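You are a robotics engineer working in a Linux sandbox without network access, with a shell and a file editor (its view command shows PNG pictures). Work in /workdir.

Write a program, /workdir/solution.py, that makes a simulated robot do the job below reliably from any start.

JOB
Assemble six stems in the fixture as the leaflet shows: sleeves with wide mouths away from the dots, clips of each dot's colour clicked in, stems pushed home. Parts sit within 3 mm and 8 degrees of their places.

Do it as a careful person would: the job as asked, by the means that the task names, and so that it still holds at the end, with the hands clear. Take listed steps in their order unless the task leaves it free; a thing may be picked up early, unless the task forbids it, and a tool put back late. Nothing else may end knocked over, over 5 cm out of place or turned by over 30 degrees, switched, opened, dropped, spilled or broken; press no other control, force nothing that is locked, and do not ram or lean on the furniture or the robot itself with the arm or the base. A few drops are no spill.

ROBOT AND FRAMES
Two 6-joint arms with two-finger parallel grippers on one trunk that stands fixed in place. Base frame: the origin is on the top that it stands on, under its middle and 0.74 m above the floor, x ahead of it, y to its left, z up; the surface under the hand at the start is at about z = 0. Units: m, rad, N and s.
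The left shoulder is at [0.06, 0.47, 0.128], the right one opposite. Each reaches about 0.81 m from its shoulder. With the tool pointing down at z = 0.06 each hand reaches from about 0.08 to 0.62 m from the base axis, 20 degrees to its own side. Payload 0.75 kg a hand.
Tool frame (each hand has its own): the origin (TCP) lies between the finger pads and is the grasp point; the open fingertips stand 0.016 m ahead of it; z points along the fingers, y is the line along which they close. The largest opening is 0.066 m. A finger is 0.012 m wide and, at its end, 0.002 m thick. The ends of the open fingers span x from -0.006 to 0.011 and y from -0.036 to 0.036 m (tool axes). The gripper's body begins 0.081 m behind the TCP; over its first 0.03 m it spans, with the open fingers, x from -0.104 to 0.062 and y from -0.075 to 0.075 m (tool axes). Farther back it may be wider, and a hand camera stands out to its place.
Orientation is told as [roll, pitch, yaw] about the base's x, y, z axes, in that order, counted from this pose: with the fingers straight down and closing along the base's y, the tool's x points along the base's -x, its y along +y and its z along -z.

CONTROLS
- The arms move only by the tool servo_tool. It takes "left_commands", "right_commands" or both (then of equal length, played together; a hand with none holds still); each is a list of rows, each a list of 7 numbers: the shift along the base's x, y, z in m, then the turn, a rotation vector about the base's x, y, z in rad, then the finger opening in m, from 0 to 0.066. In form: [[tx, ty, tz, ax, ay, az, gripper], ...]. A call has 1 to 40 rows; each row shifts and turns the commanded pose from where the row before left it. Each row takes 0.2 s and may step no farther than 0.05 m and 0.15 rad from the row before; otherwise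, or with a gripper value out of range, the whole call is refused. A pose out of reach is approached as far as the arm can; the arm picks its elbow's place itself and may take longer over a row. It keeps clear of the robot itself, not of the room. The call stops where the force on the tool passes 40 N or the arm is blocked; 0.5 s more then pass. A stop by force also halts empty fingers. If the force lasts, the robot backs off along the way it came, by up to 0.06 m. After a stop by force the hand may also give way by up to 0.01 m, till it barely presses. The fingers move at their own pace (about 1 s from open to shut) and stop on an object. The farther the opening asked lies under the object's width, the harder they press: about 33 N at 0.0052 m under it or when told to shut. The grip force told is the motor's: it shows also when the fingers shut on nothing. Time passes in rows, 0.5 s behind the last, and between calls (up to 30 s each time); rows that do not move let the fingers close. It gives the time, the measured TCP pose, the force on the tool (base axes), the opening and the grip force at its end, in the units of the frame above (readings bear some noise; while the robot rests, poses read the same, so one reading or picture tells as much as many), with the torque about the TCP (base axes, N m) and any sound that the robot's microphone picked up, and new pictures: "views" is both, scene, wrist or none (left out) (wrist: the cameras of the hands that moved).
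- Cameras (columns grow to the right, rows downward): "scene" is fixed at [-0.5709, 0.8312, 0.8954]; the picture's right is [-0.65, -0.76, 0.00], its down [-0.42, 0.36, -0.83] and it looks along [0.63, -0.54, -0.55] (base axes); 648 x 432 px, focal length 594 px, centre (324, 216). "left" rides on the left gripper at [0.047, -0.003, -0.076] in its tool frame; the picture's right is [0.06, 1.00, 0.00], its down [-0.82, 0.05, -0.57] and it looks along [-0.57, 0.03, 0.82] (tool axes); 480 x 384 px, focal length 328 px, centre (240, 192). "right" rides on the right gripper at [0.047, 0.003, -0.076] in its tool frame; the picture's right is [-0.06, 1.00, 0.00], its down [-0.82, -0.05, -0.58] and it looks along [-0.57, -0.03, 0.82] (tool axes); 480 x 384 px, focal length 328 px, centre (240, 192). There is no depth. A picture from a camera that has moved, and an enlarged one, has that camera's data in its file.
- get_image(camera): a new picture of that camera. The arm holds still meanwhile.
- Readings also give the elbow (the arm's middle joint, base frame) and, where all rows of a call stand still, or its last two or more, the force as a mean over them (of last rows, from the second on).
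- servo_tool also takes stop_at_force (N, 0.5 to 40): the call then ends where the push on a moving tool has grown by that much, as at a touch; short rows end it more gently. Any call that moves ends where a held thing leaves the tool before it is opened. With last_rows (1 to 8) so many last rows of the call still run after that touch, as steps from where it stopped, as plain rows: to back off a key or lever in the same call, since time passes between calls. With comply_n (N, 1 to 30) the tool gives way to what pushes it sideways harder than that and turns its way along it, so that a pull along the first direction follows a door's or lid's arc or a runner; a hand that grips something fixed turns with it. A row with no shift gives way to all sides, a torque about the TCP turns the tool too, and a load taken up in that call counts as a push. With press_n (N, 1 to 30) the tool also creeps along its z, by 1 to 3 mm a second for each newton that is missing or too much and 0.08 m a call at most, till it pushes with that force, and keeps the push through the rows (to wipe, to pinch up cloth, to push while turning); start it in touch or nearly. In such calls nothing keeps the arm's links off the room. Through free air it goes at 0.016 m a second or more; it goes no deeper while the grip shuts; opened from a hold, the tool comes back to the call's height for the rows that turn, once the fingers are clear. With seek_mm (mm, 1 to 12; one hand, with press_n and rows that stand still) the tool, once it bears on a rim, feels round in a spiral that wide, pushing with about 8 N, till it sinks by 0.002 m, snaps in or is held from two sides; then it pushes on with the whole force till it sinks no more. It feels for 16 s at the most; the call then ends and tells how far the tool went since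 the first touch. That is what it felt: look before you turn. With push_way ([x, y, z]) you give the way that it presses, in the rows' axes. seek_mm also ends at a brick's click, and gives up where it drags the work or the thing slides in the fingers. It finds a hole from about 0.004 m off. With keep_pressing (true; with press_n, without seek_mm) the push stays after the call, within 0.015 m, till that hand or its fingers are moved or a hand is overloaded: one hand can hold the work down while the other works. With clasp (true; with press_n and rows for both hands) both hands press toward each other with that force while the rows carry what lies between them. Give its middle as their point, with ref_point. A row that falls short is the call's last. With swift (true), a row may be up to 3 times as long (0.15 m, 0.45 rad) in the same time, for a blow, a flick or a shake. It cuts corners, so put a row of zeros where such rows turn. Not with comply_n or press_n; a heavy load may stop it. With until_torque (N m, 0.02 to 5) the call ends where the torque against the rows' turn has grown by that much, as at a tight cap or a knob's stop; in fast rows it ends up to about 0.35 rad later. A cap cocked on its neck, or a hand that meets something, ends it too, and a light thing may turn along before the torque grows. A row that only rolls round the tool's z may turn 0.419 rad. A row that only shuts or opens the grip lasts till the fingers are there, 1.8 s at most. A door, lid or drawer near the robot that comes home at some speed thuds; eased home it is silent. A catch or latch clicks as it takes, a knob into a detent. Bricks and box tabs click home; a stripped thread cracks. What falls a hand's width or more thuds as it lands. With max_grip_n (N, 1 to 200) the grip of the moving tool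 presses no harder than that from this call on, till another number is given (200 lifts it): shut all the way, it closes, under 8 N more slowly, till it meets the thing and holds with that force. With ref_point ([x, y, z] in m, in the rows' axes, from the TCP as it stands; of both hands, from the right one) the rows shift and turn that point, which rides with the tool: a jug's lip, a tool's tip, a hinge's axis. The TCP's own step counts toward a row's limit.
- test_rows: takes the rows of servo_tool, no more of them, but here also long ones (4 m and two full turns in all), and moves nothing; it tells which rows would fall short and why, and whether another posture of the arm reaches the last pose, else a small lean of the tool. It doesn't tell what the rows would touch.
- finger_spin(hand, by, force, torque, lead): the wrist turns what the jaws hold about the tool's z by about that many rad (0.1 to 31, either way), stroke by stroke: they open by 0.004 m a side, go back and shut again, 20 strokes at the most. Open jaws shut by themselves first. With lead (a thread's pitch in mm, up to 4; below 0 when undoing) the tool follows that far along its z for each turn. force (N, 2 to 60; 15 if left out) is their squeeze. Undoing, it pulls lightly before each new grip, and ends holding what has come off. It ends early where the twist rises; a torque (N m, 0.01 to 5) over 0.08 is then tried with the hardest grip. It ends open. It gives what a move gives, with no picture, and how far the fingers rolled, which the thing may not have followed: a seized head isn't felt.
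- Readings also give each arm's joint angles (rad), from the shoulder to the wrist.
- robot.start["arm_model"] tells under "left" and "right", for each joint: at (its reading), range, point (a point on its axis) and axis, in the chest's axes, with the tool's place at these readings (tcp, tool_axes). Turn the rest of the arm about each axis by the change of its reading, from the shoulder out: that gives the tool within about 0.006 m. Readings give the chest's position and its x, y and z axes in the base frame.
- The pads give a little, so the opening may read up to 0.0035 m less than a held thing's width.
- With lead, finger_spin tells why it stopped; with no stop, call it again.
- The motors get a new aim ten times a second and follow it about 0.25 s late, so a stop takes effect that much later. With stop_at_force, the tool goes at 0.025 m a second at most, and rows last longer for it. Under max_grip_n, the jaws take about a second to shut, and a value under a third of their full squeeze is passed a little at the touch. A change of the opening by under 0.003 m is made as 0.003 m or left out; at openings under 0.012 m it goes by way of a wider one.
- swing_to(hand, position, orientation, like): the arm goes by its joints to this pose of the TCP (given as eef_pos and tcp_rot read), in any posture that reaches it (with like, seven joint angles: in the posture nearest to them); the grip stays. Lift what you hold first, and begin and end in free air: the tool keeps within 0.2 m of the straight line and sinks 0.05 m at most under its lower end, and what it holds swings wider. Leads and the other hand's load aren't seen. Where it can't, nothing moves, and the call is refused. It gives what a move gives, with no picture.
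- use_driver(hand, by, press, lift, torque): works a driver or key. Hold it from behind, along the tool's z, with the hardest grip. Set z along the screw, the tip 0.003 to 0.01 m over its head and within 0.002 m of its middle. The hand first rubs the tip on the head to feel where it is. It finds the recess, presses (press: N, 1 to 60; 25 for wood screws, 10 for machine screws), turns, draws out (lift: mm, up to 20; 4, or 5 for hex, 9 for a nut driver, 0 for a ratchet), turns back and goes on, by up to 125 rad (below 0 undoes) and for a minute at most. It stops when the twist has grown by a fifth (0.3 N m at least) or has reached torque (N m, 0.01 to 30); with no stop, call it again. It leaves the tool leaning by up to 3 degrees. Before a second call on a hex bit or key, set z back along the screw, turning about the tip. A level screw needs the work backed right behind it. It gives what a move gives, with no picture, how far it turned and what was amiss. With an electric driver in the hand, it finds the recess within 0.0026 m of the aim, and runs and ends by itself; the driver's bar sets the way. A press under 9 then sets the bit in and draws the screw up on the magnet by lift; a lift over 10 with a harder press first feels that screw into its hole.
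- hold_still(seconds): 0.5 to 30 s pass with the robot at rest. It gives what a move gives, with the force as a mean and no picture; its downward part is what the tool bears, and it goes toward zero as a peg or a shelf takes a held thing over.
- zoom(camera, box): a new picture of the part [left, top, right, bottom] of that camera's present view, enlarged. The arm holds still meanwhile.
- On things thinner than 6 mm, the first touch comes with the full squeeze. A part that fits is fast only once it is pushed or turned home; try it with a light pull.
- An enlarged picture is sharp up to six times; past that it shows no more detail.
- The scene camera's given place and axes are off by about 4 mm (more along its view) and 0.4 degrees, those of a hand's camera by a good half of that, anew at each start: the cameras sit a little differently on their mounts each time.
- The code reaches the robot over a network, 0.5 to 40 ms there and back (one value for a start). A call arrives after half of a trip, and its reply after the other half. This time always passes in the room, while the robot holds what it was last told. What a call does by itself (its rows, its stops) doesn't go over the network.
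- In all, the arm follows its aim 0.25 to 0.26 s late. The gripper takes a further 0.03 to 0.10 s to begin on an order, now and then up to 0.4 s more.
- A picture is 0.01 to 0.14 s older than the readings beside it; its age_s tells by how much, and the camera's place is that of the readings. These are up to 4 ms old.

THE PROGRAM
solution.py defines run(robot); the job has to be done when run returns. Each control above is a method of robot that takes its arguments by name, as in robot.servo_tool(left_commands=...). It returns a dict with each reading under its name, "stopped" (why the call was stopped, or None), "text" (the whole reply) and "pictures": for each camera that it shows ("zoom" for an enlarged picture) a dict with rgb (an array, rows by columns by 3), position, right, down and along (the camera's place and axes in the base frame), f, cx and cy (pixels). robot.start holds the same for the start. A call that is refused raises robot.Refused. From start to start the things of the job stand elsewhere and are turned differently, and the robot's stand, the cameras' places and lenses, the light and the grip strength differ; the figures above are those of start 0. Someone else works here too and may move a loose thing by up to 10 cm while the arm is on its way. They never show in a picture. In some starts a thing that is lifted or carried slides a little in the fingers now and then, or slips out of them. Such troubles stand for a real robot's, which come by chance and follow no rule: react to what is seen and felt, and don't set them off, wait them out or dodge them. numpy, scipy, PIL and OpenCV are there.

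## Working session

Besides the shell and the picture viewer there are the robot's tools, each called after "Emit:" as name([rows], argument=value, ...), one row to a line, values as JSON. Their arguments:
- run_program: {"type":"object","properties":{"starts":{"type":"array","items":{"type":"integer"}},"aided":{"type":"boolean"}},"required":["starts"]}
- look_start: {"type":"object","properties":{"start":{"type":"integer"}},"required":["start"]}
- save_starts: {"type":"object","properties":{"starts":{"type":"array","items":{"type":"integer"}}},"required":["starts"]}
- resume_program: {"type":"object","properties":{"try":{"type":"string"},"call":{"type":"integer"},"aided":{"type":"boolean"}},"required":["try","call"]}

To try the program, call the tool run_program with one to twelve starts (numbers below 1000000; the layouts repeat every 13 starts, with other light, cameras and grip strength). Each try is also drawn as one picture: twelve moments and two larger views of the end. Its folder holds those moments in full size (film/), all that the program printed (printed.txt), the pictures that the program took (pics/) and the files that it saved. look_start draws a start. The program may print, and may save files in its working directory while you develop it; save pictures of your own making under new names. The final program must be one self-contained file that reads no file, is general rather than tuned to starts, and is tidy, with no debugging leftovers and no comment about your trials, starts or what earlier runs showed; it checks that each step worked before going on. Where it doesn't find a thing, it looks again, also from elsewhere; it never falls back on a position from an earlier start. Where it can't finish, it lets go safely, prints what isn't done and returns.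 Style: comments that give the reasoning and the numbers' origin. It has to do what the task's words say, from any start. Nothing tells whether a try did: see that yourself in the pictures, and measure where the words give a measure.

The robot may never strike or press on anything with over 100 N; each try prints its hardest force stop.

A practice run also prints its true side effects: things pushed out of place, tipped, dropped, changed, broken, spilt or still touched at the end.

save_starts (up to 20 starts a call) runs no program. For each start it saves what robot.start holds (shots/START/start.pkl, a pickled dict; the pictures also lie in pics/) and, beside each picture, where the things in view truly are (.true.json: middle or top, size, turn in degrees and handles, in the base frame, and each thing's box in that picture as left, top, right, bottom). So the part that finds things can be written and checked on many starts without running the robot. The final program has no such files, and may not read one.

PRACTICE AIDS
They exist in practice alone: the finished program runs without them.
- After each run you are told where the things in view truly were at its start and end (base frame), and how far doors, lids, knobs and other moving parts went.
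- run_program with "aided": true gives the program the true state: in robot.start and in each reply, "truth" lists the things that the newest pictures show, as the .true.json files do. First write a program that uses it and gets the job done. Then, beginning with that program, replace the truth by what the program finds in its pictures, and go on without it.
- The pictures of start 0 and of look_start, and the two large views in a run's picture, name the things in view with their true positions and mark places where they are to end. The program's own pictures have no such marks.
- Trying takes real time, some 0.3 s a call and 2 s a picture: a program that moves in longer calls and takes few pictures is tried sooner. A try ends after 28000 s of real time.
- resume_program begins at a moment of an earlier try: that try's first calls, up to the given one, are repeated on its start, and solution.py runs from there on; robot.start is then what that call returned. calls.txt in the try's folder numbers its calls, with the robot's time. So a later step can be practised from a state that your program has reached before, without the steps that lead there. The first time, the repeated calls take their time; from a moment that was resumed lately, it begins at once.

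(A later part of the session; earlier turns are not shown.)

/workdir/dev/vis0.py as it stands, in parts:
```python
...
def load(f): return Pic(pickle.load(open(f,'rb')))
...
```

```bash
cd /workdir && cat dev/p3_shapes.py dev/p4_arm.py
```

```text
# ----------------------------------------------------------------------------- the things
# All sizes are the things' own, measured in close-up pictures. The world is the fixture's
# frame: origin on the table under its middle, x along the row of bays, the dots towards -y.

PITCH = 48.0                                # from bay to bay
PLATE, BEAM, POSTS = 10.0, 27.6, 43.4       # heights of the fixture's three levels
DOT_Y, DOT_RADIUS = -72.0, 8.4
SLEEVE_AXIS = 12.5                          # above whatever a sleeve lies on
POCKET = 3.0                                # the pocket's middle, along the sleeve
STEM_AXIS = 5.5                             # above the table
CLIP_ON_RACK = 20.0                         # height of a clip's middle


def bay_x(bay):
    return PITCH * (bay - 2.5)


def fixture_shape():
    shape = Shape()
    shape.box((-149.5, -99.3, 0), (149.5, 67.6, PLATE))
    shape.chain([(-149.5, -99.3, PLATE), (149.5, -99.3, PLATE), (149.5, 67.6, PLATE), (-149.5, 67.6, PLATE)],
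                [50, 30, 50, 30])
    for x in map(bay_x, range(6)):
        shape.arc(np.array([x, DOT_Y, PLATE]), *np.eye(3)[:2], DOT_RADIUS, 16)
        shape.box((x - 7.9, -56, PLATE), (x + 7.9, 56, BEAM))
        for sx in (-1, 1):
            shape.line((x + sx * 7.9, -40.15, BEAM), (x + sx * 7.9, 40.15, BEAM), 16)
            for sy in (-1, 1):
                def at(across, along, z):
                    return x + sx * across, sy * along, z
                # A block under each end of the beam carries two L-shaped posts.
                shape.box(at(0, 40.15, PLATE), at(19.4, 56, BEAM))
                shape.box(at(15.15, 40.15, PLATE), at(19.4, 56, POSTS))
                shape.box(at(11.95, 51.7, PLATE), at(19.4, 56, POSTS))
                outline = [(19.4, 56), (11.95, 56), (11.95, 51.7), (15.15, 51.7), (15.15, 40.15), (19.4, 40.15)]
                shape.chain([at(a, b, POSTS) for a, b in outline], [3, 1, 1, 4, 1, 6])
                shape.chain([at(0, 56, PLATE), at(19.4, 56, PLATE), at(19.4, 56, POSTS)], [4, 6])
                shape.chain([at(7.9, 40.15, PLATE), at(19.4, 40.15, PLATE), at(19.4, 40.15, POSTS)], [2, 6])
                shape.chain([at(0, 56, BEAM), at(11.95, 56, BEAM), at(11.95, 56, POSTS)], [3, 3])
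                shape.line(at(7.9, 40.15, BEAM), at(15.15, 40.15, BEAM), 2)
    return shape


def sleeve_shape():
    """x runs from the wide mouth to the narrow one, and the clip's pocket faces up."""
    shape = Shape()
    wide, waist, narrow, rib = 13.4, 11.65, 11.95, 13.4
    near, far, floor, rails = -6.5, 12.4, 8.7, 10.85        # the pocket
    for end, radius, mouth in ((-1, wide, 9.5), (1, narrow, 8.0)):
        shape.tube(end * 51, radius - 1.3, end * 49.7, radius, 1)
        shape.ring(end * 49.7, radius, 24)
        shape.ring(end * 51, radius - 1.3, 24)
        shape.ring(end * 51, mouth, 20)
    shape.tube(-49.7, wide, -11.15, wide, 14)
    shape.tube(-11.15, waist, near, waist, 2)
    shape.tube(far, waist, 24, waist, 0)
    shape.tube(24, narrow, 49.7, narrow, 10)
    shape.ring(-11.15, wide, 14, 80)
    shape.ring(-11.15, waist, 10, 70)
    for a, b in ((14.55, 17.1), (21.3, 23.95)):
        shape.tube(a, rib, b, rib, 0)
        shape.ring(a, rib, 12, 75)
        shape.ring(b, rib, 12, 75)
    shape.box((near, -8, -8), (far, 8, floor))
    for x in (near, far):
        shape.ring(x, waist, 6, 30)
        shape.line((x, -6.4, floor), (x, 6.4, floor), 5)
    for s in (-1, 1):
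        for a, b in ((-13.9, -11.3), (14.55, 17.1), (21.3, 23.95)):     # lugs at the sides
            shape.box((a, 0, -3.3), (b, s * 16.55, 3.3))
            shape.chain([(a, s * 13, 3.3), (a, s * 16.55, 3.3), (b, s * 16.55, 3.3), (b, s * 13, 3.3)], [2, 2, 2])
            for x in (a, b):
                shape.chain([(x, s * 16.55, 3.3), (x, s * 16.55, -3.3), (x, s * 13, -3.3)], [2, 2])
        shape.box((near, s * 6.4, 0), (far, s * 8.2, rails))
        shape.chain([(near, s * 6.4, rails), (far, s * 6.4, rails), (far, s * 8.2, rails), (near, s * 8.2, rails)],
                    [8, 1, 8, 1])
        shape.line((near, s * 6.4, floor), (far, s * 6.4, floor), 6)
    return shape


def stem_shape():
    """x runs from the forked head to the tip; the fork's slot is upright."""
    shape = Shape()
    profile = [(108, 2.7), (106, 4.4), (-68.8, 4.4), (-72.3, 7.0), (-75.9, 5.8), (-85.8, 5.8)]
    for a, b, count in zip(profile, profile[1:], (2, 45, 2, 2, 4)):
        shape.tube(*a, *b, count)
    shape.ring(108, 2.7, 10)
    shape.ring(106, 4.4, 12)
    shape.ring(-72.3, 7.0, 8, 90)
    for a, b, y0, y1, z, counts in ((-85.8, -92.9, -8.2, 8.2, 5.0, [2, 6, 2, 6]),       # the collar
                                    (-92.9, -108, 2.9, 7.25, 4.8, [5, 2, 5]),           # the prongs
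                                    (-92.9, -108, -2.9, -7.25, 4.8, [5, 2, 5])):
        shape.box((a, y0, -z), (b, y1, z))
        for s in (-1, 1):
            shape.chain([(a, y0, s * z), (b, y0, s * z), (b, y1, s * z), (a, y1, s * z)], counts)
        for y in (y0, y1):
            shape.line((b, y, -z), (b, y, z), 3)
    return shape


def clip_shape():
    """A frame that is open towards +x, where its roller sits."""
    shape = Shape()
    x, y, z, inner, back = 8.5, 5.4, 3.5, 3.7, -5.4
    shape.box((-x, -y, -z), (back, y, z))
    shape.box((-x, -y, -z), (2, y, -1))
    shape.chain([(x, inner, z), (x, y, z), (-x, y, z), (-x, -y, z), (x, -y, z), (x, -inner, z), (back, -inner, z),
                 (back, inner, z)], [1, 10, 7, 10, 1, 8, 5, 8])
    shape.line((-x, -y, -z), (-x, y, -z), 7)
    for s in (-1, 1):
        shape.box((-x, s * inner, -z), (x, s * y, z))
        shape.chain([(-x, s * y, z), (-x, s * y, -z), (x, s * y, -z), (x, s * y, z)], [4, 10, 4])
        shape.chain([(x, s * y, -z), (x, s * inner, -z), (x, s * inner, z)], [1, 4])
    return shape


def leaflet_shape():
    """The origin is the middle of its foot; it leans back by 30 degrees."""
    shape = Shape()
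    shape.chain([(0, 210, 0), (151, 210, 263), (151, -210, 263), (0, -210, 0)], [40] * 4)
    return shape


def finger_shape(opening):
    """The fingers' sharp outlines in the hand's frame."""
    shape = Shape()
    for s in (-1, 1):
        y = opening / 2
        shape.chain([(-22.97, s * (y + 5.03), -50), (-4.97, s * y, 0), (4.97, s * y, 0), (4.97, s * (y + 1.78), 0),
                     (9.92, s * (y + 13), -25)], [25, 10, 2, 16])
    return shape


def finger_shadows(opening):
    """Two polygons in the hand's frame that cover all that the camera sees of the fingers."""
    outline = np.array([(-30, 7, -70), (-5, 0, 0), (5, 0, 0), (5, 1.8, 0), (14, 21, -44), (15, 70, -44), (-30, 70, -70)])
    return [(outline + (0, opening / 2, 0)) * (1, s, 1) for s in (-1, 1)]


FIXTURE, SLEEVE, STEM, CLIP, LEAFLET = fixture_shape(), sleeve_shape(), stem_shape(), clip_shape(), leaflet_shape()

# ----------------------------------------------------------------------------- the arms
# The hand's frame has the tool's axes, with its origin between the fingertips.

FINGERTIPS = shift(3.8, 0, 16)
MOUNTS = {      # the cameras in the hand's frame, from the robot's description
    "left": shift(43.2, -2.76, -91.5) @ turn(*np.array([-28.1, -26.43, 83.63]) * DEG),
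    "right": shift(43.2, 2.76, -91.5) @ turn(*np.array([-26.86, -28.55, 90.23]) * DEG)}
JOINTS = [0, 1, 3, 4, 5, 6]     # of the seven readings; the third is a dummy

GAINS = np.array([80, 230, 230, 50, 50, 26]) * 1e3   # N mm / rad; the joints' stiffness
SLACK = np.array([4, 12, 8, 1.5, 3, 4]) * 1e-3      # rad; most of each joint's dead band by friction

# The readings are off by several degrees and millimetres. A Kalman filter learns why from
# every picture of a known thing. Its parts, with their standard deviations beforehand:
OFFSETS, SAG, WRIST, STAND, LOCAL = slice(0, 6), slice(6, 8), slice(8, 14), slice(14, 20), slice(20, 26)
DOUBT = np.r_[np.array([1.5, 1, 1, 2.5, 2.5, 2.5]) * DEG,    # each joint's zero
              np.array([1.0, 1.0]) * DEG,                    # shoulder and elbow at full stretch
              spread(2, 2, 2, 1, 1, 1),                      # the hand on its wrist
              spread(1, 1, 2, 0.1, 0.1, 0.1),                # the arm's base in the world
              spread(0.6, 0.6, 0.8, 0.15, 0.15, 0.15)]       # the rest, which varies with posture

Sighting = namedtuple("Sighting", "pose score merit state doubt")


def hand_pose(x=0.0, y=0.0, z=0.0, yaw=0.0, pitch=0.0, roll=0.0):
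    """Fingers down, the camera looking along `yaw`; a positive pitch tips its view down."""
    return shift(x, y, z) @ turn(z=yaw) @ turn(y=pitch) @ turn(x=roll) @ pose(DOWN)


class Arm:
    def __init__(self, robot, side):
        self.robot, self.side = robot, side
        model, chest = robot.start["arm_model"][side], np.array(robot.start["chest position"])
        self.axes = np.array([np.array(model["axis"][j]) / norm(model["axis"][j]) for j in JOINTS])
        self.pivots = (np.array(model["point"])[JOINTS] + chest) * 1000
        self.limits = np.array(model["range"])[JOINTS]
        self.home_q = np.array(model["at"])[JOINTS]
        self.home = axes_pose(model["tool_axes"], (np.array(model["tcp"]) + chest) * 1000)
        self.mount = MOUNTS[side]
        self.base = np.eye(4)               # the robot's base frame in the world
        self.state, self.doubt = np.zeros(26), np.diag(DOUBT ** 2)
        self.opening = 66.0                 # as last ordered
        self.q = self.home_q
        self.lead = np.zeros(6)             # how far each joint's aim is ahead of the joint
        self._note(robot.start)

    # ---- where the hand is

    def _note(self, reply):
        side = self.side
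        q = np.array(reply[side + "_joint angles"])[JOINTS]
        # What the model can't explain fades over about half a radian of joint travel.
        keep = np.ones(26)
        keep[LOCAL] = np.exp(-norm(q - self.q) / 0.6)
        self.state = self.state * keep
        self.doubt = self.doubt * np.outer(keep, keep) + np.diag((1 - keep ** 2) * DOUBT ** 2)
        self.q = q
        R = Rotation.from_euler("xyz", reply[side + "_tcp_rot"]).as_matrix() @ DOWN
        # The pose is read more finely than the joints, so the difference is carried along.
        self.finer = gap(self._chain(q)[0], pose(R, np.array(reply[side + "_eef_pos"]) * 1000))
        self.width = reply[side + "_gripper_width"] * 1000
        self.force = self.base[:3, :3] @ reply[side + "_force"]

    def _chain(self, q):
        """The tool's pose in the base frame for these joint angles, and its Jacobian."""
        R, p, axes, pivots = np.eye(3), np.zeros(3), [], []
        for axis, pivot, angle in zip(self.axes, self.pivots, q - self.home_q):
            axes.append(R @ axis)
            pivots.append(R @ pivot + p)
            R = R @ cv2.Rodrigues(axis * angle)[0]
            p = pivots[-1] - R @ pivot
        tool = pose(R, p) @ self.home
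        return tool, np.vstack([np.cross(axes, tool[:3, 3] - pivots).T, np.transpose(axes)])

    def _true(self, q, state):
        """The hand's pose in the world when the joints read q."""
        bent = q + state[OFFSETS]
        bent[1:3] -= state[SAG] * self._chain(q)[1][2, 1:3] / 600      # by the weight's lever
        tool = nudge(self._chain(bent)[0], self.finer)
        return nudge(untwist(state[STAND]) @ self.base @ tool @ FINGERTIPS @ untwist(state[WRIST]), state[LOCAL])

    @property
    def hand(self):
        return self._true(self.q, self.state)

    @property
    def camera(self):
        return self.hand @ self.mount

    @property
    def shoulder(self):
        return apply(untwist(self.state[STAND]) @ self.base, self.pivots[1])

    def anchor(self, fixture):
        """Make the fixture, roughly found at this pose in the base frame, the world's origin."""
        self.base = inv(fixture)
        self.doubt[STAND, STAND] += np.diag(spread(25, 25, 0, 0, 0, 4) ** 2)

    def joints_for(self, hand, near=None):
        """The joint readings that put the hand at this pose, or None. Without `near`, the
        search starts with the elbow up and the wrist's last joint in mid range."""
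        q = near
        if near is None:
            here, there = apply(inv(self.base), hand[:3, 3]) - self.pivots[1], self.home[:3, 3] - self.pivots[1]
            swing = np.angle(complex(*here[:2]) / complex(*there[:2])) * self.axes[0, 2]
            q = np.array([self.home_q[0] + swing, 0.3, 1.5, 0, 1.35, 0])
            q[5] = twist(inv(self._true(q, self.state)) @ hand)[5] * np.sign(self.axes[5] @ self.home[:3, 2])
        for _ in range(25):
            error = gap(inv(self.base) @ self._true(q, self.state) @ inv(FINGERTIPS), inv(self.base) @ hand @ inv(FINGERTIPS))
            if norm(error[:3]) < 0.03 and norm(error[3:]) < 2e-4:
                q = np.r_[q[:5], np.angle(np.exp(1j * q[5]))]
                return q if (q > self.limits[:, 0]).all() and (q < self.limits[:, 1]).all() else None
            step = np.linalg.solve(self._chain(q + self.state[OFFSETS])[1], error)
            q = q + step / max(1, np.abs(step).max() / 0.4)
            if q[2] < 0.1:      # the elbow is straight: out of reach
                return None
        return None

    # ---- looking

    def picture(self):
        picture = Picture(self.robot.get_image(camera=self.side)["pictures"][self.side])
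        for polygon in finger_shadows(self.width):
            picture.cover(apply(inv(self.mount), polygon))
        return picture

    def find_mount(self):
        """The camera sits a little differently each time; the open fingers show how."""
        picture = Picture(self.robot.get_image(camera=self.side)["pictures"][self.side])
        match = Match(picture, finger_shape(self.width), inv(MOUNTS[self.side]),
                      np.diag(spread(2.5, 2, 3, 0.3, 0.3, 0.3) ** 2))
        if match.score > 0.6:
            self.mount = inv(match.pose)
        return match.score > 0.6

    def sight(self, picture, shape, guess, loose, blockers=()):
        """Match a thing near the guess (a pose in the world; `loose` is its spread). The
        difference is shared between the thing and the filter, by how unsure each is."""
        def seen(x):
            return inv(self._true(self.q, self.state + x[:26]) @ self.mount) @ guess @ untwist(x[26:])
        expected = seen(np.zeros(32))
        slopes = np.array([twist(inv(expected) @ seen(d)) for d in np.eye(32) * 1e-4]).T / 1e-4
        doubt = block_diag(self.doubt, np.diag(loose ** 2))
        joint = slopes @ doubt @ slopes.T + np.diag(spread(0.1, 0.1, 0.1, 0.03, 0.03, 0.03) ** 2)
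        view = inv(self.camera)
        match = Match(picture, shape, expected, joint, [(s, view @ T) for s, T in blockers])
        gain, x = doubt @ slopes.T @ np.linalg.inv(joint), np.zeros(32)
        for _ in range(3):
            x = gain @ (twist(inv(seen(x)) @ match.pose) + slopes @ x)
        shrink = match.information @ np.linalg.inv(np.eye(6) + joint @ match.information)
        return Sighting(guess @ untwist(x[26:]), match.score if match.seen >= 25 else 0.0, match.merit,
                        self.state + x[:26], (doubt - doubt @ slopes.T @ shrink @ slopes @ doubt)[:26, :26])

    def locate(self, picture, shape, guess, loose, blockers=(), enough=0.45):
        """The thing's pose in the world, or None. If it is there, the filter learns from it."""
        sighting = self.sight(picture, shape, guess, loose, blockers)
        if sighting.score < enough:
            return None
        self.state, self.doubt = sighting.state, sighting.doubt
        return sighting.pose

    def locate_held(self, picture, shape, guess, loose, enough=0.4):
        """The same for a thing between the fingers; poses are in the hand's frame."""
        match = Match(picture, shape, inv(self.mount) @ guess, np.diag(loose ** 2))
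        return self.mount @ match.pose if match.score >= enough and match.seen >= 20 else None

    # ---- moving

    def _steps(self, q0, q1, pace):
        """A straight line for the tool, turned as the joints would turn it, so that the
        wrist goes round the way that it can. `pace` is in mm a row."""
        first, last = self._chain(q0)[0], self._chain(q1)[0]
        count = int(max(norm(last[:3, 3] - first[:3, 3]) / pace, np.abs(q1 - q0).max() / 0.2)) + 1
        while True:
            path = [pose(self._chain(q0 + t * (q1 - q0))[0][:3, :3], first[:3, 3] + t * (last[:3, 3] - first[:3, 3]))
                    for t in np.linspace(0, 1, count + 1)]
            steps = np.array([gap(a, b) for a, b in zip(path, path[1:])])
            if np.linalg.norm(steps[:, 3:], axis=1).max() < 0.14:       # the controls allow 0.15
                return steps
            count += 1 + count // 10

    def _rows(self, steps):
        return [[*map(float, step[:3] / 1000), *map(float, step[3:]), self.opening / 1000] for step in steps]

    def _send(self, steps, **options):
        rows, before = self._rows(steps), self.q
        ordered = np.linalg.solve(self._chain(before)[1], np.sum(steps, 0))
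        for i in range(0, len(rows), 40):
            self.reply = self.robot.servo_tool(**{self.side + "_commands": rows[i:i + 40]}, views="none", **options)
            self._note(self.reply)
            if self.reply["stopped"]:
                break
        moved = self.q - before
        self.lead = np.where(np.abs(moved) > 0.005, np.sign(moved) * SLACK, np.clip(self.lead + ordered - moved, -SLACK, SLACK))
        return not self.reply["stopped"]

    def go(self, hand, pace=45.0, **options):
        """Move by the difference between where the hand is and this pose. A joint that turns
        back first gets its dead band on top, or the hand would swerve by several mm."""
        q = self.joints_for(hand, self.q if norm(gap(self.hand, hand)[3:]) < 0.5 else None)
        if q is None:
            return False
        steps = self._steps(self.q, q, pace)
        first, last = self._chain(self.q)[1], self._chain(q)[1]
        going, ending = (np.linalg.solve(J, step) * len(steps) for J, step in ((first, steps[0]), (last, steps[-1])))
        early = np.where(np.abs(going) > 0.002, np.sign(going) * SLACK, self.lead)
        late = np.where(np.abs(ending) > 0.02, np.sign(ending) * SLACK, early)
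        steps = np.vstack([first @ (early - self.lead), steps, last @ (late - early)])
        steps = [step for step in steps if step.any()] or [np.zeros(6)]
        done = self._send(steps, **options)
        if done and np.abs(ending).max() > 0.2:
            self.lead = late
        return done

    def trim(self, error):
        """Take out a small level error by the wrist alone, whose dead bands are the least."""
        J = self._chain(self.q)[1][:, 3:]
        wanted = self.base[:3, :3].T @ [error[0], error[1], 0]
        return self._send([J @ np.linalg.solve(J[[0, 1, 5]], [wanted[0], wanted[1], error[5]])])

    def settle(self, hand, within, tries=6, pace=20.0):
        """Soft joints with friction stop short, so go again until the hand is close enough.
        `within` holds the tolerances across the table and in height."""
        for attempt in range(tries + 1):
            error = gap(self.hand, hand)
            upright = abs(error[2]) < within[1] and norm(error[3:]) < 1.5 * DEG
            if upright and norm(error[:2]) < within[0]:
                return True
            if attempt == tries or not (self.trim(error) if upright and norm(error[:2]) < 2.5 else self.go(hand, pace)):
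                return False

    def feel(self, way, distance, step=3.0):
        """Advance in steps until the hand lags 2.5 mm behind them, and take the lag back.
        The force readings are too full of friction to tell a light touch. True if it touched."""
        start, ordered = self.hand[:3, 3], 0.0
        while ordered < distance:
            self._send([np.r_[self.base[:3, :3].T @ way * step, 0, 0, 0]])
            ordered += step
            lag = ordered - (self.hand[:3, 3] - start) @ way
            if lag > 2.5:
                self._send([np.r_[self.base[:3, :3].T @ way * -lag, 0, 0, 0]])
                return True
        return False

    def lean(self, force):
        """Push with this much more force. The arm is five times softer sideways than
        outwards, so each joint is wound up by its own share of the load."""
        J = self._chain(self.q)[1]
        force = self.base[:3, :3].T @ force
        lever = (self._chain(self.q)[0] @ FINGERTIPS)[:3, 3] - self._chain(self.q)[0][:3, 3]
        step = J @ (J.T @ np.r_[force, np.cross(lever, force)] / GAINS)
        count = int(max(norm(step[:3]) / 8, norm(step[3:]) / 0.1)) + 1
        return self._send([step / count] * count)

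    def grip(self, opening, **options):
        """Open or shut. A row that only changes the grip lasts until the fingers are there."""
        self.opening = float(opening)
        self._send(np.zeros((1, 6)), **options)
```

```bash
cd /workdir && cat dev/hooks.py && cat dev/x3.py
```

```text
# ============================== development hooks
import pickle, time, sys, os
np.set_printoptions(suppress=True, linewidth=220, precision=2)
_log = open('log.txt', 'a', buffering=1)
_raw = open('raw.pkl', 'ab')
DBG = dict(calls=0, pics=0, clock=0, truth=None, save=True)
def log(*a): print(f"[{DBG['calls']} {DBG['clock']:.0f}s]", *a, file=_log)
def fmt(T):
    e = Rotation.from_matrix(T[:3, :3]).as_euler('xyz') / DEG
    return f"({T[0,3]:.1f},{T[1,3]:.1f},{T[2,3]:.1f}|{e[0]:.1f},{e[1]:.1f},{e[2]:.1f})"
def fmh(T): return fmt(T @ pose(DOWN))
class Spy:
    def __init__(s, r): pickle.dump({a: b for a, b in r.start.items() if a != 'pictures'}, open('start.pkl', 'wb')); s.r = r; s.start = r.start; s.Refused = r.Refused
    def __getattr__(s, n):
        f = getattr(s.r, n)
        def g(**k):
            DBG['calls'] += 1; r = f(**k); DBG['clock'] = r.get('clock', DBG['clock'])
            if r.get('truth'): DBG['truth'] = r['truth']
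            if n == 'servo_tool':
                pickle.dump((DBG['calls'], k, {a: b for a, b in r.items() if a not in ('pictures', 'truth', 'text')}), _raw); _raw.flush()
                h = 'left' if 'left_commands' in k else 'right'; rows = np.array(k[h + '_commands'])
                ex = {a: b for a, b in r.items() if not (a.startswith(('left_', 'right_', 'chest', 'stops so', 'stopped in')) or a.endswith('z of') or a in ('clock', 'text', 'pictures', 'truth', 'arm_model') or b is None)}
                more = [l for l in r['text'].split('\n') if l and not l.startswith(('left', 'right', 'chest', 'clock', 'truth', 'heard', 'stop'))]
                if more: ex['text'] = more
                log(' ', h[0], len(rows), (rows[:, :3].sum(0) * 1000).round(1), f"g{rows[-1,6]*1000:.0f}", {a: b for a, b in k.items() if 'commands' not in a and a != 'views'} or '', '->', (np.array(r[h + '_eef_pos']) * 1000).round(1), 'F', r[h + '_force'], f"w{r[h+'_gripper_width']*1000:.1f}", ex or '')
            return r
        return g
_pinit = Picture.__init__
def _pi(s, data):
    _pinit(s, data); DBG['pics'] += 1; s.n = DBG['calls']; s.data = data; s.over = None
Picture.__init__ = _pi
_minit = Match.__init__
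NAMES = {id(FIXTURE): 'fix', id(SLEEVE): 'sleeve', id(STEM): 'stem', id(CLIP): 'clip', id(LEAFLET): 'leaf'}
def _mi(s, picture, shape, guess, cov, blockers=()):
    t = time.time(); _minit(s, picture, shape, guess, cov, blockers); name = NAMES.get(id(shape), 'other')
    d = twist(inv(guess) @ s.pose); d[3:] /= DEG
    log(f"   match {name} pic{picture.n} score {s.score:.2f} n {s.seen} d {d.round(1)} fat {getattr(s,'fat',0):.2f} {time.time()-t:.2f}s")
    if DBG['save']:
        if picture.over is None:
            picture.over = cv2.resize(cv2.convertScaleAbs(picture.rgb, alpha=1.35), None, fx=2, fy=2, interpolation=cv2.INTER_CUBIC); picture.ms = []
        px = s._view(s.pose)[0]
        for u in ((px[picture.shows(px)] + .5) * 2 - .5).round().astype(int): picture.over[u[1]:u[1] + 2, u[0]:u[0] + 2] = dict(fix=(0, 255, 255), sleeve=(255, 255, 0)).get(name, (255, 255, 255))
        os.makedirs('o', exist_ok=True); cv2.imwrite(f'o/{picture.n}.jpg', picture.over[..., ::-1])
        picture.ms.append(dict(name=name, guess=guess, cov=cov, pose=s.pose, score=s.score, blockers=[(NAMES.get(id(a)), b) for a, b in blockers]))
        pickle.dump(dict(data={k: v for k, v in picture.data.items() if k != 'rgb'}, png=cv2.imencode('.png', picture.rgb)[1], free=np.packbits(picture.free), ms=picture.ms, arm=getattr(picture, 'arm', None)), open(f'o/{picture.n}.pkl', 'wb'))
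Match.__init__ = _mi
_apic = Arm.picture
def _ap(s, *a, **k):
    p = _apic(s, *a, **k); p.arm = dict(side=s.side, hand=s.hand, mount=s.mount, q=s.q, width=s.width); return p
Arm.picture = _ap
def snap(arm, name, box=None):
    r = arm.robot.get_image(camera=arm.side) if box is None else arm.robot.zoom(camera=arm.side, box=box)
    cv2.imwrite(name + '.png', list(r['pictures'].values())[0]['rgb'][..., ::-1])
def truth(kind): return [t for t in DBG['truth'] if kind in t['name']]
def brief(kind): return [(t['centre'], t['yaw'], t['tilt'], t['foot_top_z']) for t in truth(kind) if t['centre'][2] > 0.028]
def tpose(t): return shift(*np.array(t['centre']) * 1000) @ turn(z=t['yaw'] * DEG)
def save_arms(arms, name, **more):
    log('CHECKPOINT', name, DBG['calls'])
    pickle.dump(([{k: v for k, v in a.__dict__.items() if k not in ('robot', 'reply')} for a in arms], more, DBG['calls']), open(name + '.ck', 'wb'))
def load_arms(robot, f):
    ds, more, DBG['calls'] = pickle.load(open(f, 'rb')); out = []
    for d in ds:
        a = Arm.__new__(Arm); a.__dict__.update(d); a.robot = robot; a._note(robot.start); out.append(a)
    return out, more
def run(robot):
    robot = Spy(robot); R = Arm(robot, 'right'); L = Arm(robot, 'left')
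    for a in (R, L): log('mount', a.find_mount(), twist(inv(MOUNTS[a.side]) @ a.mount))
    F = shift(310, 4, 0)
    for a, s in ((L, -1), (R, 1)):
        a.anchor(F)
        for H in (hand_pose(-30, -s * 160, 200, s * 90 * DEG), hand_pose(-60, -s * 80, 130, s * 30 * DEG), hand_pose(0, -s * 110, 90, s * 90 * DEG, -15 * DEG), hand_pose(-20, 0, 120, -s * 60 * DEG)):
            log('go', a.go(H), fmh(H), fmh(a.hand))
            log(a.locate(a.picture(), FIXTURE, np.eye(4), np.zeros(6)) is not None, fmh(a.hand))
        log(a.state[:8] / DEG, a.state[8:11], a.state[11:14] / DEG, a.state[14:17], a.state[17:20] / DEG)
        if a is L: a.go(hand_pose(0, -s * 330, 200))
    S = inv(F) @ shift(340, -191, 12.5) @ turn(z=-87 * DEG); a = R
    z = 110
    while True:
        H = S @ hand_pose(2, 0, z - 12.5, np.pi); a.go(H); a.settle(H, (3, 4)); p = a.picture()
        S2 = a.locate(p, SLEEVE, S, spread(5, 5, .3, .5, .2, 3))
        if S2 is None:
            t = min(truth('sleeve'), key=lambda t: norm((inv(F) @ tpose(t))[:3, 3] - S[:3, 3])); log('moved', t); S = level(inv(F) @ tpose(t), 12.5); z = 110; continue
        S = S2; log('sleeve', fmt(S), fmh(a.hand))
        if z == 50: break
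        z = 50
    a.grip(45)
    H = S @ hand_pose(2, 0, -5, np.pi); a.settle(shift(z=10) @ H, (1.5, 4)); a.settle(H, (1.5, 2)); log(fmh(H), fmh(a.hand))
    a.grip(0); held = inv(a.hand) @ S
    a.go(shift(z=60) @ a.hand); p = a.picture(); h2 = a.locate_held(p, SLEEVE, held, spread(2, 1, 2, 5, 3, 2)); log('held', fmt(pose(DOWN) @ held), fmt(pose(DOWN) @ h2)); held = h2
    seat = shift(bay_x(0), 0, BEAM + SLEEVE_AXIS) @ turn(z=-90 * DEG)
    H = shift(0, -60, 50) @ seat @ inv(held); a.go(H); a.settle(H, (3, 4)); p = a.picture()
    a.locate(p, FIXTURE, np.eye(4), np.zeros(6), [(SLEEVE, a.hand @ held)]); h2 = a.locate_held(p, SLEEVE, held, spread(1, 1, 1, 2, 1, 1)); log('held', fmt(pose(DOWN) @ h2)); held = h2
    H = shift(0, 0, 21) @ seat @ inv(held); a.go(shift(z=10) @ H); a.settle(H, (.6, 3)); log('sleeve', fmt(a.hand @ held))
    for z in (14, 7, 0, -1):
        a.go(shift(0, 0, z) @ seat @ inv(held), 4); log('sleeve', fmt(a.hand @ held))
    a.grip(40); a.go(shift(0, 0, 35) @ a.hand); a.grip(66); a.go(shift(0, -50, 30) @ a.hand); p = a.picture()
    a.locate(p, FIXTURE, np.eye(4), np.zeros(6), [(SLEEVE, seat)]); S = a.locate(p, SLEEVE, seat, spread(2, 2, 2, 3, 2, 2), [(FIXTURE, np.eye(4))]); log('sleeve', fmt(S))
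    save_arms([R, L], 'b', S=S)
    C = inv(F) @ shift(211, -205, 20) @ turn(z=-96 * DEG)
    for z in (70, 25):
        H = C @ hand_pose(0, 0, z, np.pi); a.go(H); a.settle(H, (3, 4))
        C = a.locate(a.picture(), CLIP, C, spread(3, 3, .5, .5, .5, 3)); log('clip', fmt(C), fmh(a.hand))
    a.grip(24)
    H = C @ hand_pose(0, 0, 0, np.pi); a.settle(shift(z=8) @ H, (1.5, 3)); a.settle(H, (1, .8), 10); log(fmh(H), fmh(a.hand))
    C = a.locate(a.picture(), CLIP, C, spread(1, 1, .5, .5, .5, 2)); log('clip', fmt(C), fmh(a.hand))
    a.grip(0); held = inv(a.hand) @ C; snap(a, 'c0', [140, 60, 340, 220])
    a.go(shift(z=50) @ a.hand); p = a.picture(); h2 = a.locate_held(p, CLIP, held, spread(1, .5, .7, 2, 3, 2)); log('held', fmt(pose(DOWN) @ held), fmt(pose(DOWN) @ h2)); held = h2
    snap(a, 'c1', [140, 60, 340, 220])
    for up in (shift(0, -50, 50), shift(0, -25, 22)):
        H = up @ S @ shift(POCKET, 0, 12.7) @ inv(held); a.go(H); a.settle(H, (2, 3)); p = a.picture()
        a.locate(p, FIXTURE, np.eye(4), np.zeros(6), [(SLEEVE, S), (CLIP, a.hand @ held)]); S = a.locate(p, SLEEVE, S, spread(1, 1, .3, 1, .5, .5), [(FIXTURE, np.eye(4)), (CLIP, a.hand @ held)]); log('sleeve', fmt(S))
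    for it in range(2):
        H = S @ shift(POCKET, 0, 20) @ inv(held); a.settle(H, (.5, 2), 8); p = a.picture()
        S = a.locate(p, SLEEVE, S, spread(.5, .5, .3, 1, .5, .5), [(FIXTURE, np.eye(4)), (CLIP, a.hand @ held)]); log('sleeve', fmt(S), 'clip', fmt(inv(S) @ a.hand @ held))
    save_arms([R, L], 'c', S=S, held=held)
    for z in (17, 15, 13, 11, 10):
        a.go(S @ shift(POCKET, 0, z) @ inv(held), 4); log('clip', fmt(inv(S) @ a.hand @ held))
    snap(a, 'c2', [140, 60, 340, 220])
    p = a.picture(); h2 = a.locate_held(p, CLIP, held, spread(1, .5, .7, 2, 3, 2)); log('held', fmt(pose(DOWN) @ h2))
    for f in (5, 10, 15, 20):
        a._send(np.zeros((6, 6)), press_n=f); log('clip', fmt(inv(S) @ a.hand @ held))
    snap(a, 'c3', [140, 60, 340, 220])
    p = a.picture(); h2 = a.locate_held(p, CLIP, held, spread(1, .5, 1.5, 2, 3, 2)); log('held', fmt(pose(DOWN) @ h2))
    a.grip(24); a.go(shift(0, 0, 25) @ a.hand); a.grip(66); snap(a, 'c4', [140, 60, 340, 220]); p = a.picture()
    S = a.locate(p, SLEEVE, S, spread(1, 1, .3, 1, .5, .5), [(FIXTURE, np.eye(4))]); C = a.locate(p, CLIP, S @ shift(POCKET, 0, 12.7), spread(1, 1, 2, 3, 3, 3)); log('clip', fmt(inv(S) @ C))
    save_arms([R, L], 'd', S=S)
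```

```bash
cd /workdir && cat dev/x6.py; echo -------; cat dev/x7.py; echo ------; cat dev/x8.py; echo -----; cat dev/t_find.py; echo ----; cat dev/rematch.py; cat tmp/ov.sh
```

```text
def run(robot):
    robot = Spy(robot); (R, L), m = load_arms(robot, '/workdir/runs/013_start7/c.ck'); a = R; S, held = m['S'], m['held']
    for z in (17, 15, 13):
        a.go(S @ shift(POCKET, 0, z) @ inv(held), 4); log('clip', fmt(inv(S) @ a.hand @ held))
    a.grip(24); a.go(shift(0, 0, 14) @ a.hand); p = a.picture()
    S = a.locate(p, SLEEVE, S, spread(1, 1, .3, 1, .5, .5), [(FIXTURE, np.eye(4))]); C = a.locate(p, CLIP, S @ shift(POCKET, 0, 12.7), spread(1, 1, 2, 3, 3, 3)); log('clip', fmt(inv(S) @ C))
    a.grip(0); H = C @ hand_pose(0, 0, 8, np.pi); a.settle(H, (1, 2)); log('hand', fmh(inv(S) @ a.hand))
    a.go(C @ hand_pose(0, 0, 3, np.pi), 4); log('hand', fmh(inv(S) @ a.hand)); n = 0
    for f in range(8):
        a.lean(np.array([0, 0, -4.])); n += 4; log('hand', n, fmh(inv(S) @ a.hand))
        if a.reply.get('heard'): break
    snap(a, 'c2', [140, 60, 340, 220])
    a.lean(np.array([0, 0, n])); log('hand', fmh(inv(S) @ a.hand))
    a.go(shift(0, 0, 25) @ a.hand); log('hand', fmh(inv(S) @ a.hand)); a.grip(66); snap(a, 'c3', [140, 60, 340, 220]); p = a.picture()
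    S = a.locate(p, SLEEVE, S, spread(1, 1, .3, 3, .5, .5), [(FIXTURE, np.eye(4))]); C = a.locate(p, CLIP, S @ shift(POCKET, 0, 12.7), spread(1, 1, 2, 3, 3, 3)); log('sleeve', fmt(S), 'clip', fmt(inv(S) @ C)); log(brief('red'), brief('sleeve'))
    a.go(shift(0, 0, 30) @ a.hand); a.go(hand_pose(60, -330, 150, 0))
    a = L; F = inv(a.base) @ shift(8, -8, 0)
    T = level(a.base @ shift(214, 333, 0) @ turn(z=-96 * DEG), STEM_AXIS); X = -50
    z = 110
    while True:
        H = T @ hand_pose(X, 0, z, 0, -12 * DEG); a.go(H); a.settle(H, (3, 4)); p = a.picture()
        T2 = a.locate(p, STEM, T, spread(8, 8, .3, 1, .5, 2))
        if T2 is None:
            t = min(truth('stem'), key=lambda t: norm((a.base @ tpose(t))[:3, 3] - T[:3, 3])); log('moved', t); T = level(a.base @ tpose(t), STEM_AXIS); z = 110; continue
        T = T2; log('stem', fmt(T), fmh(a.hand))
        if z == 40: break
        z = 40
    a.grip(28)
    H = T @ hand_pose(X, 0, -2.5, 0, -12 * DEG); a.settle(shift(z=10) @ H, (1.5, 4)); save_arms([R, L], 'd', S=S, T=T); a.go(shift(z=5) @ H); log(a.feel(np.array([0, 0, -1.]), 25), fmh(H), fmh(a.hand))
    a.grip(0); held = inv(a.hand) @ shift(z=a.hand[2, 3] - 1) @ T
    a.go(shift(z=60) @ a.hand); p = a.picture(); h2 = a.locate_held(p, STEM, held, spread(2, 1, 2, 5, 3, 2)); log('held', fmt(pose(DOWN) @ held), fmt(pose(DOWN) @ h2)); held = h2
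    at = lambda tip, z=0: S @ shift(tip - 108, 0, z)
    for tip, z in ((-75, 40), (-70, 0), (-58, 0)):
        H = at(tip, z) @ inv(held); a.go(H); a.settle(H, (1.5, 2)); p = a.picture()
        a.locate(p, FIXTURE, np.eye(4), np.zeros(6), [(SLEEVE, S), (STEM, a.hand @ held)]); S = a.locate(p, SLEEVE, S, spread(1, 1, .3, 1, .5, .5), [(FIXTURE, np.eye(4)), (STEM, a.hand @ held)]); log('sleeve', fmt(S))
        h2 = a.locate_held(p, STEM, held, spread(1, 1, 1, 2, 1, 1)); log('held', fmt(pose(DOWN) @ h2), 'tip', fmt(inv(S) @ a.hand @ held @ shift(108))); held = h2
    save_arms([R, L], 'e', S=S, held=held)
    for tip in (-45, -30, -15, 0, 15, 30, 45, 60, 75, 90):
        a.go(at(tip) @ inv(held), 6); log('tip', fmt(inv(S) @ a.hand @ held @ shift(108)))
        p = a.picture(); log(brief('stem'), brief('sleeve'))
    h2 = a.locate_held(p, STEM, held, spread(1, 1, 1, 2, 1, 1)); log('held', h2 is not None and fmt(pose(DOWN) @ h2))
    T = a.hand @ held
    a.grip(28); a.go(shift(0, 0, 15) @ a.hand); a.go(S @ hand_pose(-140, 0, 25, 0, -12 * DEG)); p = a.picture()
    T = a.locate(p, STEM, T, spread(3, 2, 2, 10, 2, 2), [(FIXTURE, np.eye(4)), (SLEEVE, S)]); log('stem', fmt(inv(S) @ T), brief('stem'), brief('sleeve'))
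    save_arms([R, L], 'f', S=S, T=T)
    H = T @ hand_pose(-101, 0, 12, 0, -12 * DEG); a.settle(H, (1, 3)); H = T @ hand_pose(-101, 0, -5, 0, -12 * DEG); a.settle(H, (1, 1.5))
    a.grip(0); held = inv(a.hand) @ T; snap(a, 's0', [120, 20, 360, 212])
    for tip in (105, 120, 128, 134, 138, 141, 143):
        a.go(at(tip) @ inv(held), 6); log('tip', fmt(inv(S) @ a.hand @ held @ shift(108)))
        if (inv(S) @ a.hand @ held @ shift(108))[0, 3] < tip - 3: break
    snap(a, 's1', [120, 20, 360, 212]); log(brief('stem'), brief('sleeve')); n = 0
    for f in range(7):
        a.lean(np.array([0, -4., 0])); n += 4; log('tip', n, fmt(inv(S) @ a.hand @ held @ shift(108)))
    snap(a, 's2', [120, 20, 360, 212]); log(brief('stem'), brief('sleeve'))
    a.lean(np.array([0, n, 0])); log('tip', fmt(inv(S) @ a.hand @ held @ shift(108)))
    a.grip(26); a.go(shift(0, 5, 30) @ a.hand); snap(a, 's3', [120, 20, 360, 212]); p = a.picture()
    T = a.locate(p, STEM, at(142.8), spread(3, 2, 2, 10, 2, 2), [(FIXTURE, np.eye(4)), (SLEEVE, S)]); log('stem', fmt(inv(S) @ T), brief('stem'), brief('sleeve'))
-------
def run(robot):
    robot = Spy(robot); (R, L), m = load_arms(robot, '/workdir/runs/017_start7/f.ck'); a = L; S = m['S']
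    at = lambda x: S @ hand_pose(x, 0, -7, 0, -20 * DEG)
    a.grip(6); a.go(shift(z=15) @ at(-175)); a.go(at(-160)); snap(a, 's0'); short = 0
    for x in (-145, -130, -115, -105, -100, -96, -93, -90, -87, -84, -81, -78, -75):
        a.go(at(x), 6); log('hand', x, fmh(inv(S) @ a.hand)); snap(a, f's{-x}'); log(brief('stem'), brief('sleeve'))
        short = short + 1 if (inv(S) @ a.hand)[0, 3] < x - 2 else 0
        if short == 2 and x > -110: break
    n = 0
    for f in range(8):
        a.lean(np.array([0, -3., -.3])); n += 3; log('hand', n, fmh(inv(S) @ a.hand)); heard = a.reply.get('heard'); snap(a, 's1'); log(brief('stem'), brief('sleeve'))
        if heard: break
    a.lean(np.array([0, n, n / 10])); log('hand', fmh(inv(S) @ a.hand))
    a.go(at(-110)); a.go(shift(0, 0, 25) @ at(-110)); a.grip(66); snap(a, 's3', [120, 60, 360, 252]); p = a.picture()
    T = a.locate(p, STEM, S @ shift(34.8, 0, -1), spread(3, 1, .5, 10, .3, 1), [(FIXTURE, np.eye(4)), (SLEEVE, S)]); log('stem', fmt(inv(S) @ T), brief('stem'), brief('sleeve'))
------
def run(robot):
    robot = Spy(robot); (R, L), m = load_arms(robot, '/workdir/runs/017_start7/f.ck'); a = L; S = m['S']; a.opening = 66.; DBG['calls'] = 207
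    p = a.picture(); a.locate(p, FIXTURE, np.eye(4), np.zeros(6), [(SLEEVE, S)]); S = a.locate(p, SLEEVE, S, spread(1, 1, .3, 1, .5, .5), [(FIXTURE, np.eye(4))])
    at = lambda x, z: S @ hand_pose(x, 0, z, 0, -12 * DEG)
    a.grip(28); a.go(at(-70, 20)); a.settle(at(-70, 12), (1, 3)); a.go(at(-70, -2), 6); a.settle(at(-70, -7.5), (1, 1)); a.grip(0); log('hand', fmh(inv(S) @ a.hand)); snap(a, 's0'); log(brief('stem'), brief('sleeve'))
    for z in (-5.0, -3.5):
        a.go(at(-110, z), 6)
        for x in (-95, -85, -78, -73, -70, -68):
            a.go(at(x, z), 6); log('hand', x, fmh(inv(S) @ a.hand)); snap(a, 's1'); log(brief('stem'), brief('sleeve'))
        n = 0
        for f in range(7):
            a.lean(np.array([0, -3., 0])); n += 3; log('hand', n, fmh(inv(S) @ a.hand)); heard = a.reply.get('heard'); snap(a, 's2'); log(brief('stem'), brief('sleeve'))
            if heard or a.force[1] > 33: break
        a.lean(np.array([0, n, 0])); log('hand', fmh(inv(S) @ a.hand))
        if heard: break
    a.grip(28); a.go(shift(0, 0, 35) @ a.hand); a.grip(66); snap(a, 's3', [120, 60, 360, 252]); p = a.picture(); log(brief('stem'), brief('sleeve'))
-----
from raw import *
import json,time
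np.set_printoptions(precision=2)
K=dict(sleeve=(SLEEVE,'grey',96,20,12.5,spread(5,3,.3,.5,.3,4)),stem=(STEM,'orange',210,7,5.5,spread(8,2,.3,1,.3,1.5)),fix=(FIXTURE,'grey',295,165,14,spread(8,8,0,0,0,3)),
 red=(CLIP,'red',16,10,21,spread(2,2,.5,.5,.5,10)),blue=(CLIP,'blue',16,10,21,spread(2,2,.5,.5,.5,10)),green=(CLIP,'green',16,10,21,spread(2,2,.5,.5,.5,10)))
L=[]
for i in map(int,sys.argv[1:]):
  st=pickle.load(open(f'shots/{i}/start.pkl','rb'))
  for h in('right','left'):
    class R(Fake):
        def get_image(s,camera): return st
    a=Arm(R(st),h); a.find_mount(); P=a.picture(); im=P.rgb.copy(); o=f'{i}{h[0]}'
    for k,(sh,c,l,w,z,lo) in K.items():
        t=time.time(); ps=P.patches(a.camera,c,l,w,z); o+=f' | {k} {time.time()-t:.1f}s'
        for T in ps[:8]:
            ss=[a.sight(P,sh,level(T,0 if k=='fix' else z)@turn(z=f),lo) for f in(0,np.pi)]; ss.sort(key=lambda s:-s.merit); s=ss[0]; o+=f' {s.score:.2f}/{ss[1].score:.2f}'
            cv2.polylines(im,[P.project(apply(inv(a.camera)@T,[(l/2,w/2,0),(-l/2,w/2,0),(-l/2,-w/2,0),(l/2,-w/2,0)])).round().astype(np.int32)],True,(255,255,0) if s.score>.5 else (255,0,255))
            cv2.putText(im,f'{s.score:.2f}',P.project(apply(inv(a._true(a.q,s.state)@a.mount)@s.pose,(l/2,0,0))).astype(int),0,.4,(0,255,255))
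    print(o); L.append(im)
cv2.imwrite('tmp/a.png',np.vstack([np.hstack(L[i:i+4]) for i in range(0,len(L),4)])[...,::-1])
----
from raw import *
np.set_printoptions(precision=1)
SH=dict(fix=FIXTURE,sleeve=SLEEVE,stem=STEM,clip=CLIP,leaf=LEAFLET)
def loadpic(run,n):
    d=pickle.load(open(glob.glob(f'/workdir/runs/{run}_*')[0]+f'/o/{n}.pkl','rb'))
    P=Picture(dict(d['data'],rgb=cv2.imdecode(d['png'],1))); P.free=np.unpackbits(d['free']).reshape(P.free.shape); return P,d
if __name__=='__main__':
  for a in sys.argv[1:]:
    P,d=loadpic(*a.split(':'))
    for m in d['ms']:
        if m['name'] not in SH: continue
        M=Match(P,SH[m['name']],m['guess'],m['cov'],[(SH[a],b) for a,b in m['blockers']])
        f=lambda T:twist(inv(m['guess'])@T)/[1,1,1,DEG,DEG,DEG]
        print(a,m['name'],f"{m['score']:.2f} {M.score:.2f}",f(m['pose']),f(M.pose),round(M.fat,2),np.sqrt(np.diag(np.linalg.inv(M.information+np.linalg.inv(m['cov']))))/[1,1,1,DEG,DEG,DEG])
#!/bin/bash
# usage: ov.sh run cols scale n1 n2 ...
r=$(ls -d /workdir/runs/$1_*); c=$2; s=$3; shift 3
python3 /workdir/tmp/grid.py /workdir/tmp/a.png $c $s $(for n in "$@"; do if [ -f $r/o/$n.jpg ]; then echo $r/o/$n.jpg; else echo $r/$n.png; fi; done)
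```

View /workdir/start0/pics/000_scene.png

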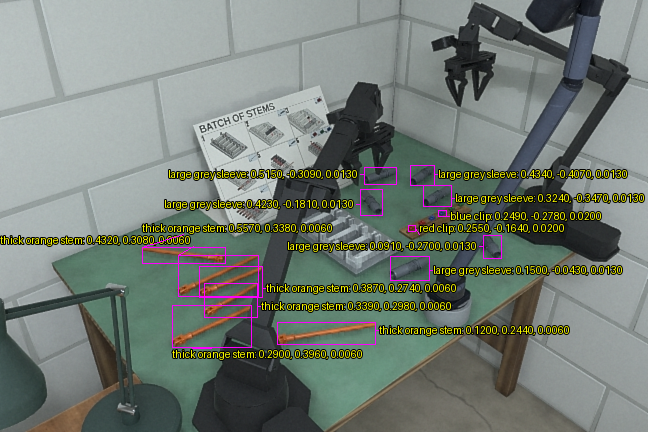

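```bash
cd /workdir && cat tmp/lay.py; cat dev/raw.py; ls shots/0 shots/0/pics; python3 -c "
import json
d=json.load(open('shots/3/pics/000_scene.true.json')); print(json.dumps(d)[:1500])"; python3 -c "
from PIL import Image
import glob
for f in sorted(glob.glob('tmp/leaf*.png')): print(f, Image.open(f).size)"
```

```text
import json,numpy as np,cv2,pickle
S=0.45
tiles=[]
for i in range(13):
    T={}
    for c in['scene','left','right']:
        for t in json.load(open(f'shots/{i}/pics/000_{c}.true.json'))['things']:
            T[(t['name'],tuple(t['centre']))]=t
    im=np.full((400,560,3),255,np.uint8)
    f=lambda x,y:(int(280-y*1000*S),int(340-x*1000*S))
    for sh in(0.47,-0.47): cv2.circle(im,f(0.06,sh),int(100*S),(0,0,0),1)
    cv2.circle(im,f(0,0),int(50*S),(0,0,0),1)
    print(i,{(t['name'],tuple(t['size']),t['tilt']) for t in T.values()},len(T))
    for t in T.values():
        x,y,_=t['centre'];a=np.radians(t['yaw']);L=t['size'][0]/2
        col={'sleeve':(90,90,90),'stem':(0,120,255)}.get(t['name'].split()[-1],(255,0,0))
        cv2.line(im,f(x-L*np.cos(a),y-L*np.sin(a)),f(x+L*np.cos(a),y+L*np.sin(a)),col,int(t['size'][1]*1000*S*.8))
        cv2.circle(im,f(x-L*np.cos(a),y-L*np.sin(a)),3,(0,0,255),-1)
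    cv2.putText(im,str(i),(10,30),0,1,(0,0,0),2); cv2.rectangle(im,(0,0),(559,399),(0,0,0))
    tiles.append(im)
    s=pickle.load(open(f'shots/{i}/start.pkl','rb'))
    print('   ',[(t['name'][:3],t['centre'][:2],t['yaw']) for t in T.values() if 'clip' in t['name']], s['pictures']['left']['f'],s['pictures']['right']['f'],s['pictures']['scene']['f'])
while len(tiles)%4: tiles.append(tiles[0]*0)
cv2.imwrite('tmp/a.png',cv2.resize(np.vstack([np.hstack(tiles[i:i+4]) for i in range(0,16,4)]),None,fx=.85,fy=.85,interpolation=cv2.INTER_AREA))
import sys,pickle,glob
src=''.join(open(f'/workdir/dev/{p}.py').read() for p in('p1_geom','p2_vision','p3_shapes','p4_arm')); exec(src)
np.set_printoptions(suppress=True,linewidth=220,precision=1)
def loadraw(run):
    d=glob.glob(f'/workdir/runs/{run}_*')[0]; st=pickle.load(open(d+'/start.pkl','rb')); out=[]; f=open(d+'/raw.pkl','rb')
    try:
        while True: out.append(pickle.load(f))
    except EOFError: pass
    return st,out
class Fake:
    def __init__(s,st): s.start=st
def ik(a,T,q):
    for i in range(6):
        t,J=a._chain(q); q=q+np.linalg.solve(J,gap(t,T))
    return q
def series(run,h):
    st,out=loadraw(run); a=Arm(Fake(st),h); rd=lambda r:pose(Rotation.from_euler('xyz',r[h+'_tcp_rot']).as_matrix()@DOWN,np.array(r[h+'_eef_pos'])*1000)
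    C=rd(st); D=[]
    for n,k,r in out:
        if h+'_commands' not in k: continue
        for row in k[h+'_commands']: C=nudge(C,np.r_[np.array(row[:3])*1000,row[3:6]])
        q0=np.array(r[h+'_joint angles'])[JOINTS]; q=ik(a,rd(r),q0); J=a._chain(q)[1]
        tau=J.T@np.r_[np.array(r[h+'_force'])/1000,r[h+'_torque']]
        D.append((n,ik(a,C,q),q,tau,q0))
    return a,[np.array(x) for x in zip(*D)]
if __name__=='__main__':
    a,(n,c,q,tau,q0)=series('011','right')
    W,Hh=320,300; im=np.full((Hh*3,W*6,3),255,np.uint8)
    for j in range(6):
        for row,(s,x,y,sx,sy) in enumerate([(slice(1+28*j-1,1+28*j+28),c[:,j],q[:,j],4000,4000),(slice(0,169),c[:,j]-q[:,j],tau[:,j],7000,None),(slice(169,None),c[:,j]-q[:,j],tau[:,j],7000,None)]):
            x=x[s]-x[s].mean(); y=y[s]-y[s].mean(); sy=sy or 130/np.abs(y).max()
            P=np.c_[W*j+W/2+x*sx,Hh*row+Hh/2-y*sy].astype(int)
            if row==0: cv2.polylines(im,[P],False,(200,200,200))
            for p in P: cv2.circle(im,tuple(p),2,(0,0,255),-1)
            if row: k=np.polyfit(y,x,1); print(j,row,'kp',round(1/k[0],1),'res mrad',round(np.std(x-np.polyval(k,y))*1000,2),'tau range',tau[s,j].min().round(2),tau[s,j].max().round(2))
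    cv2.imwrite('/workdir/tmp/a.png',im)
    print(np.c_[(c-c[0])[28:58,1],(q-q[0])[28:58],tau[28:58,1]/10]*1000)
shots/0:
pics
start.pkl

shots/0/pics:
000_left.json
000_left.png
000_left.true.json
000_right.json
000_right.png
000_right.true.json
000_scene.json
000_scene.png
000_scene.true.json
{"time_s": 0.0, "things": [{"name": "large grey sleeve", "centre": [0.507, -0.415, 0.013], "size": [0.102, 0.034, 0.025], "yaw": -106.0, "tilt": 0, "foot_top_z": [0.0, 0.025], "box": [361, 113, 390, 132]}, {"name": "thick orange stem", "centre": [0.267, 0.216, 0.006], "size": [0.216, 0.017, 0.013], "yaw": -79.0, "tilt": 1, "foot_top_z": [-0.002, 0.013], "box": [284, 272, 329, 347]}, {"name": "large grey sleeve", "centre": [0.286, -0.46, 0.013], "size": [0.102, 0.034, 0.025], "yaw": 99.0, "tilt": 0, "foot_top_z": [0.0, 0.025], "box": [433, 132, 452, 159]}, {"name": "thick orange stem", "centre": [0.106, 0.294, 0.006], "size": [0.216, 0.017, 0.013], "yaw": -112.0, "tilt": 1, "foot_top_z": [-0.002, 0.013], "box": [324, 350, 383, 387]}, {"name": "large grey sleeve", "centre": [0.368, -0.251, 0.013], "size": [0.102, 0.034, 0.025], "yaw": -110.0, "tilt": 0, "foot_top_z": [0.0, 0.025], "box": [366, 162, 398, 183]}, {"name": "thick orange stem", "centre": [0.325, 0.276, 0.006], "size": [0.216, 0.017, 0.013], "yaw": -88.0, "tilt": 1, "foot_top_z": [-0.002, 0.013], "box": [246, 279, 303, 338]}, {"name": "large grey sleeve", "centre": [0.409, -0.4, 0.013], "size": [0.102, 0.034, 0.025], "yaw": -53.0, "tilt": 0, "foot_top_z": [0.0, 0.025], "box": [392, 124, 404, 153]}, {"name": "thick orange stem", "centre": [0.38, 0.224, 0.006], "size": [0.216, 0.017, 0.013], "yaw": -85.0, "tilt": 1, "foot_top_z": [-0.002, 0.013], "box": [242, 253, 297, 320]}, {"name": "large grey sleeve", "centre": [0.
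tmp/leaf.png (480, 384)
tmp/leafa0.png (480, 384)
tmp/leafa1.png (480, 384)
tmp/leafa2.png (480, 384)
tmp/leafa3.png (480, 384)
tmp/leafa4.png (480, 384)
tmp/leafa5.png (480, 384)
tmp/leafb.png (480, 384)
tmp/leafb0.png (480, 384)
tmp/leafb1.png (480, 384)
tmp/leafb2.png (480, 384)
tmp/leafb3.png (480, 384)
```

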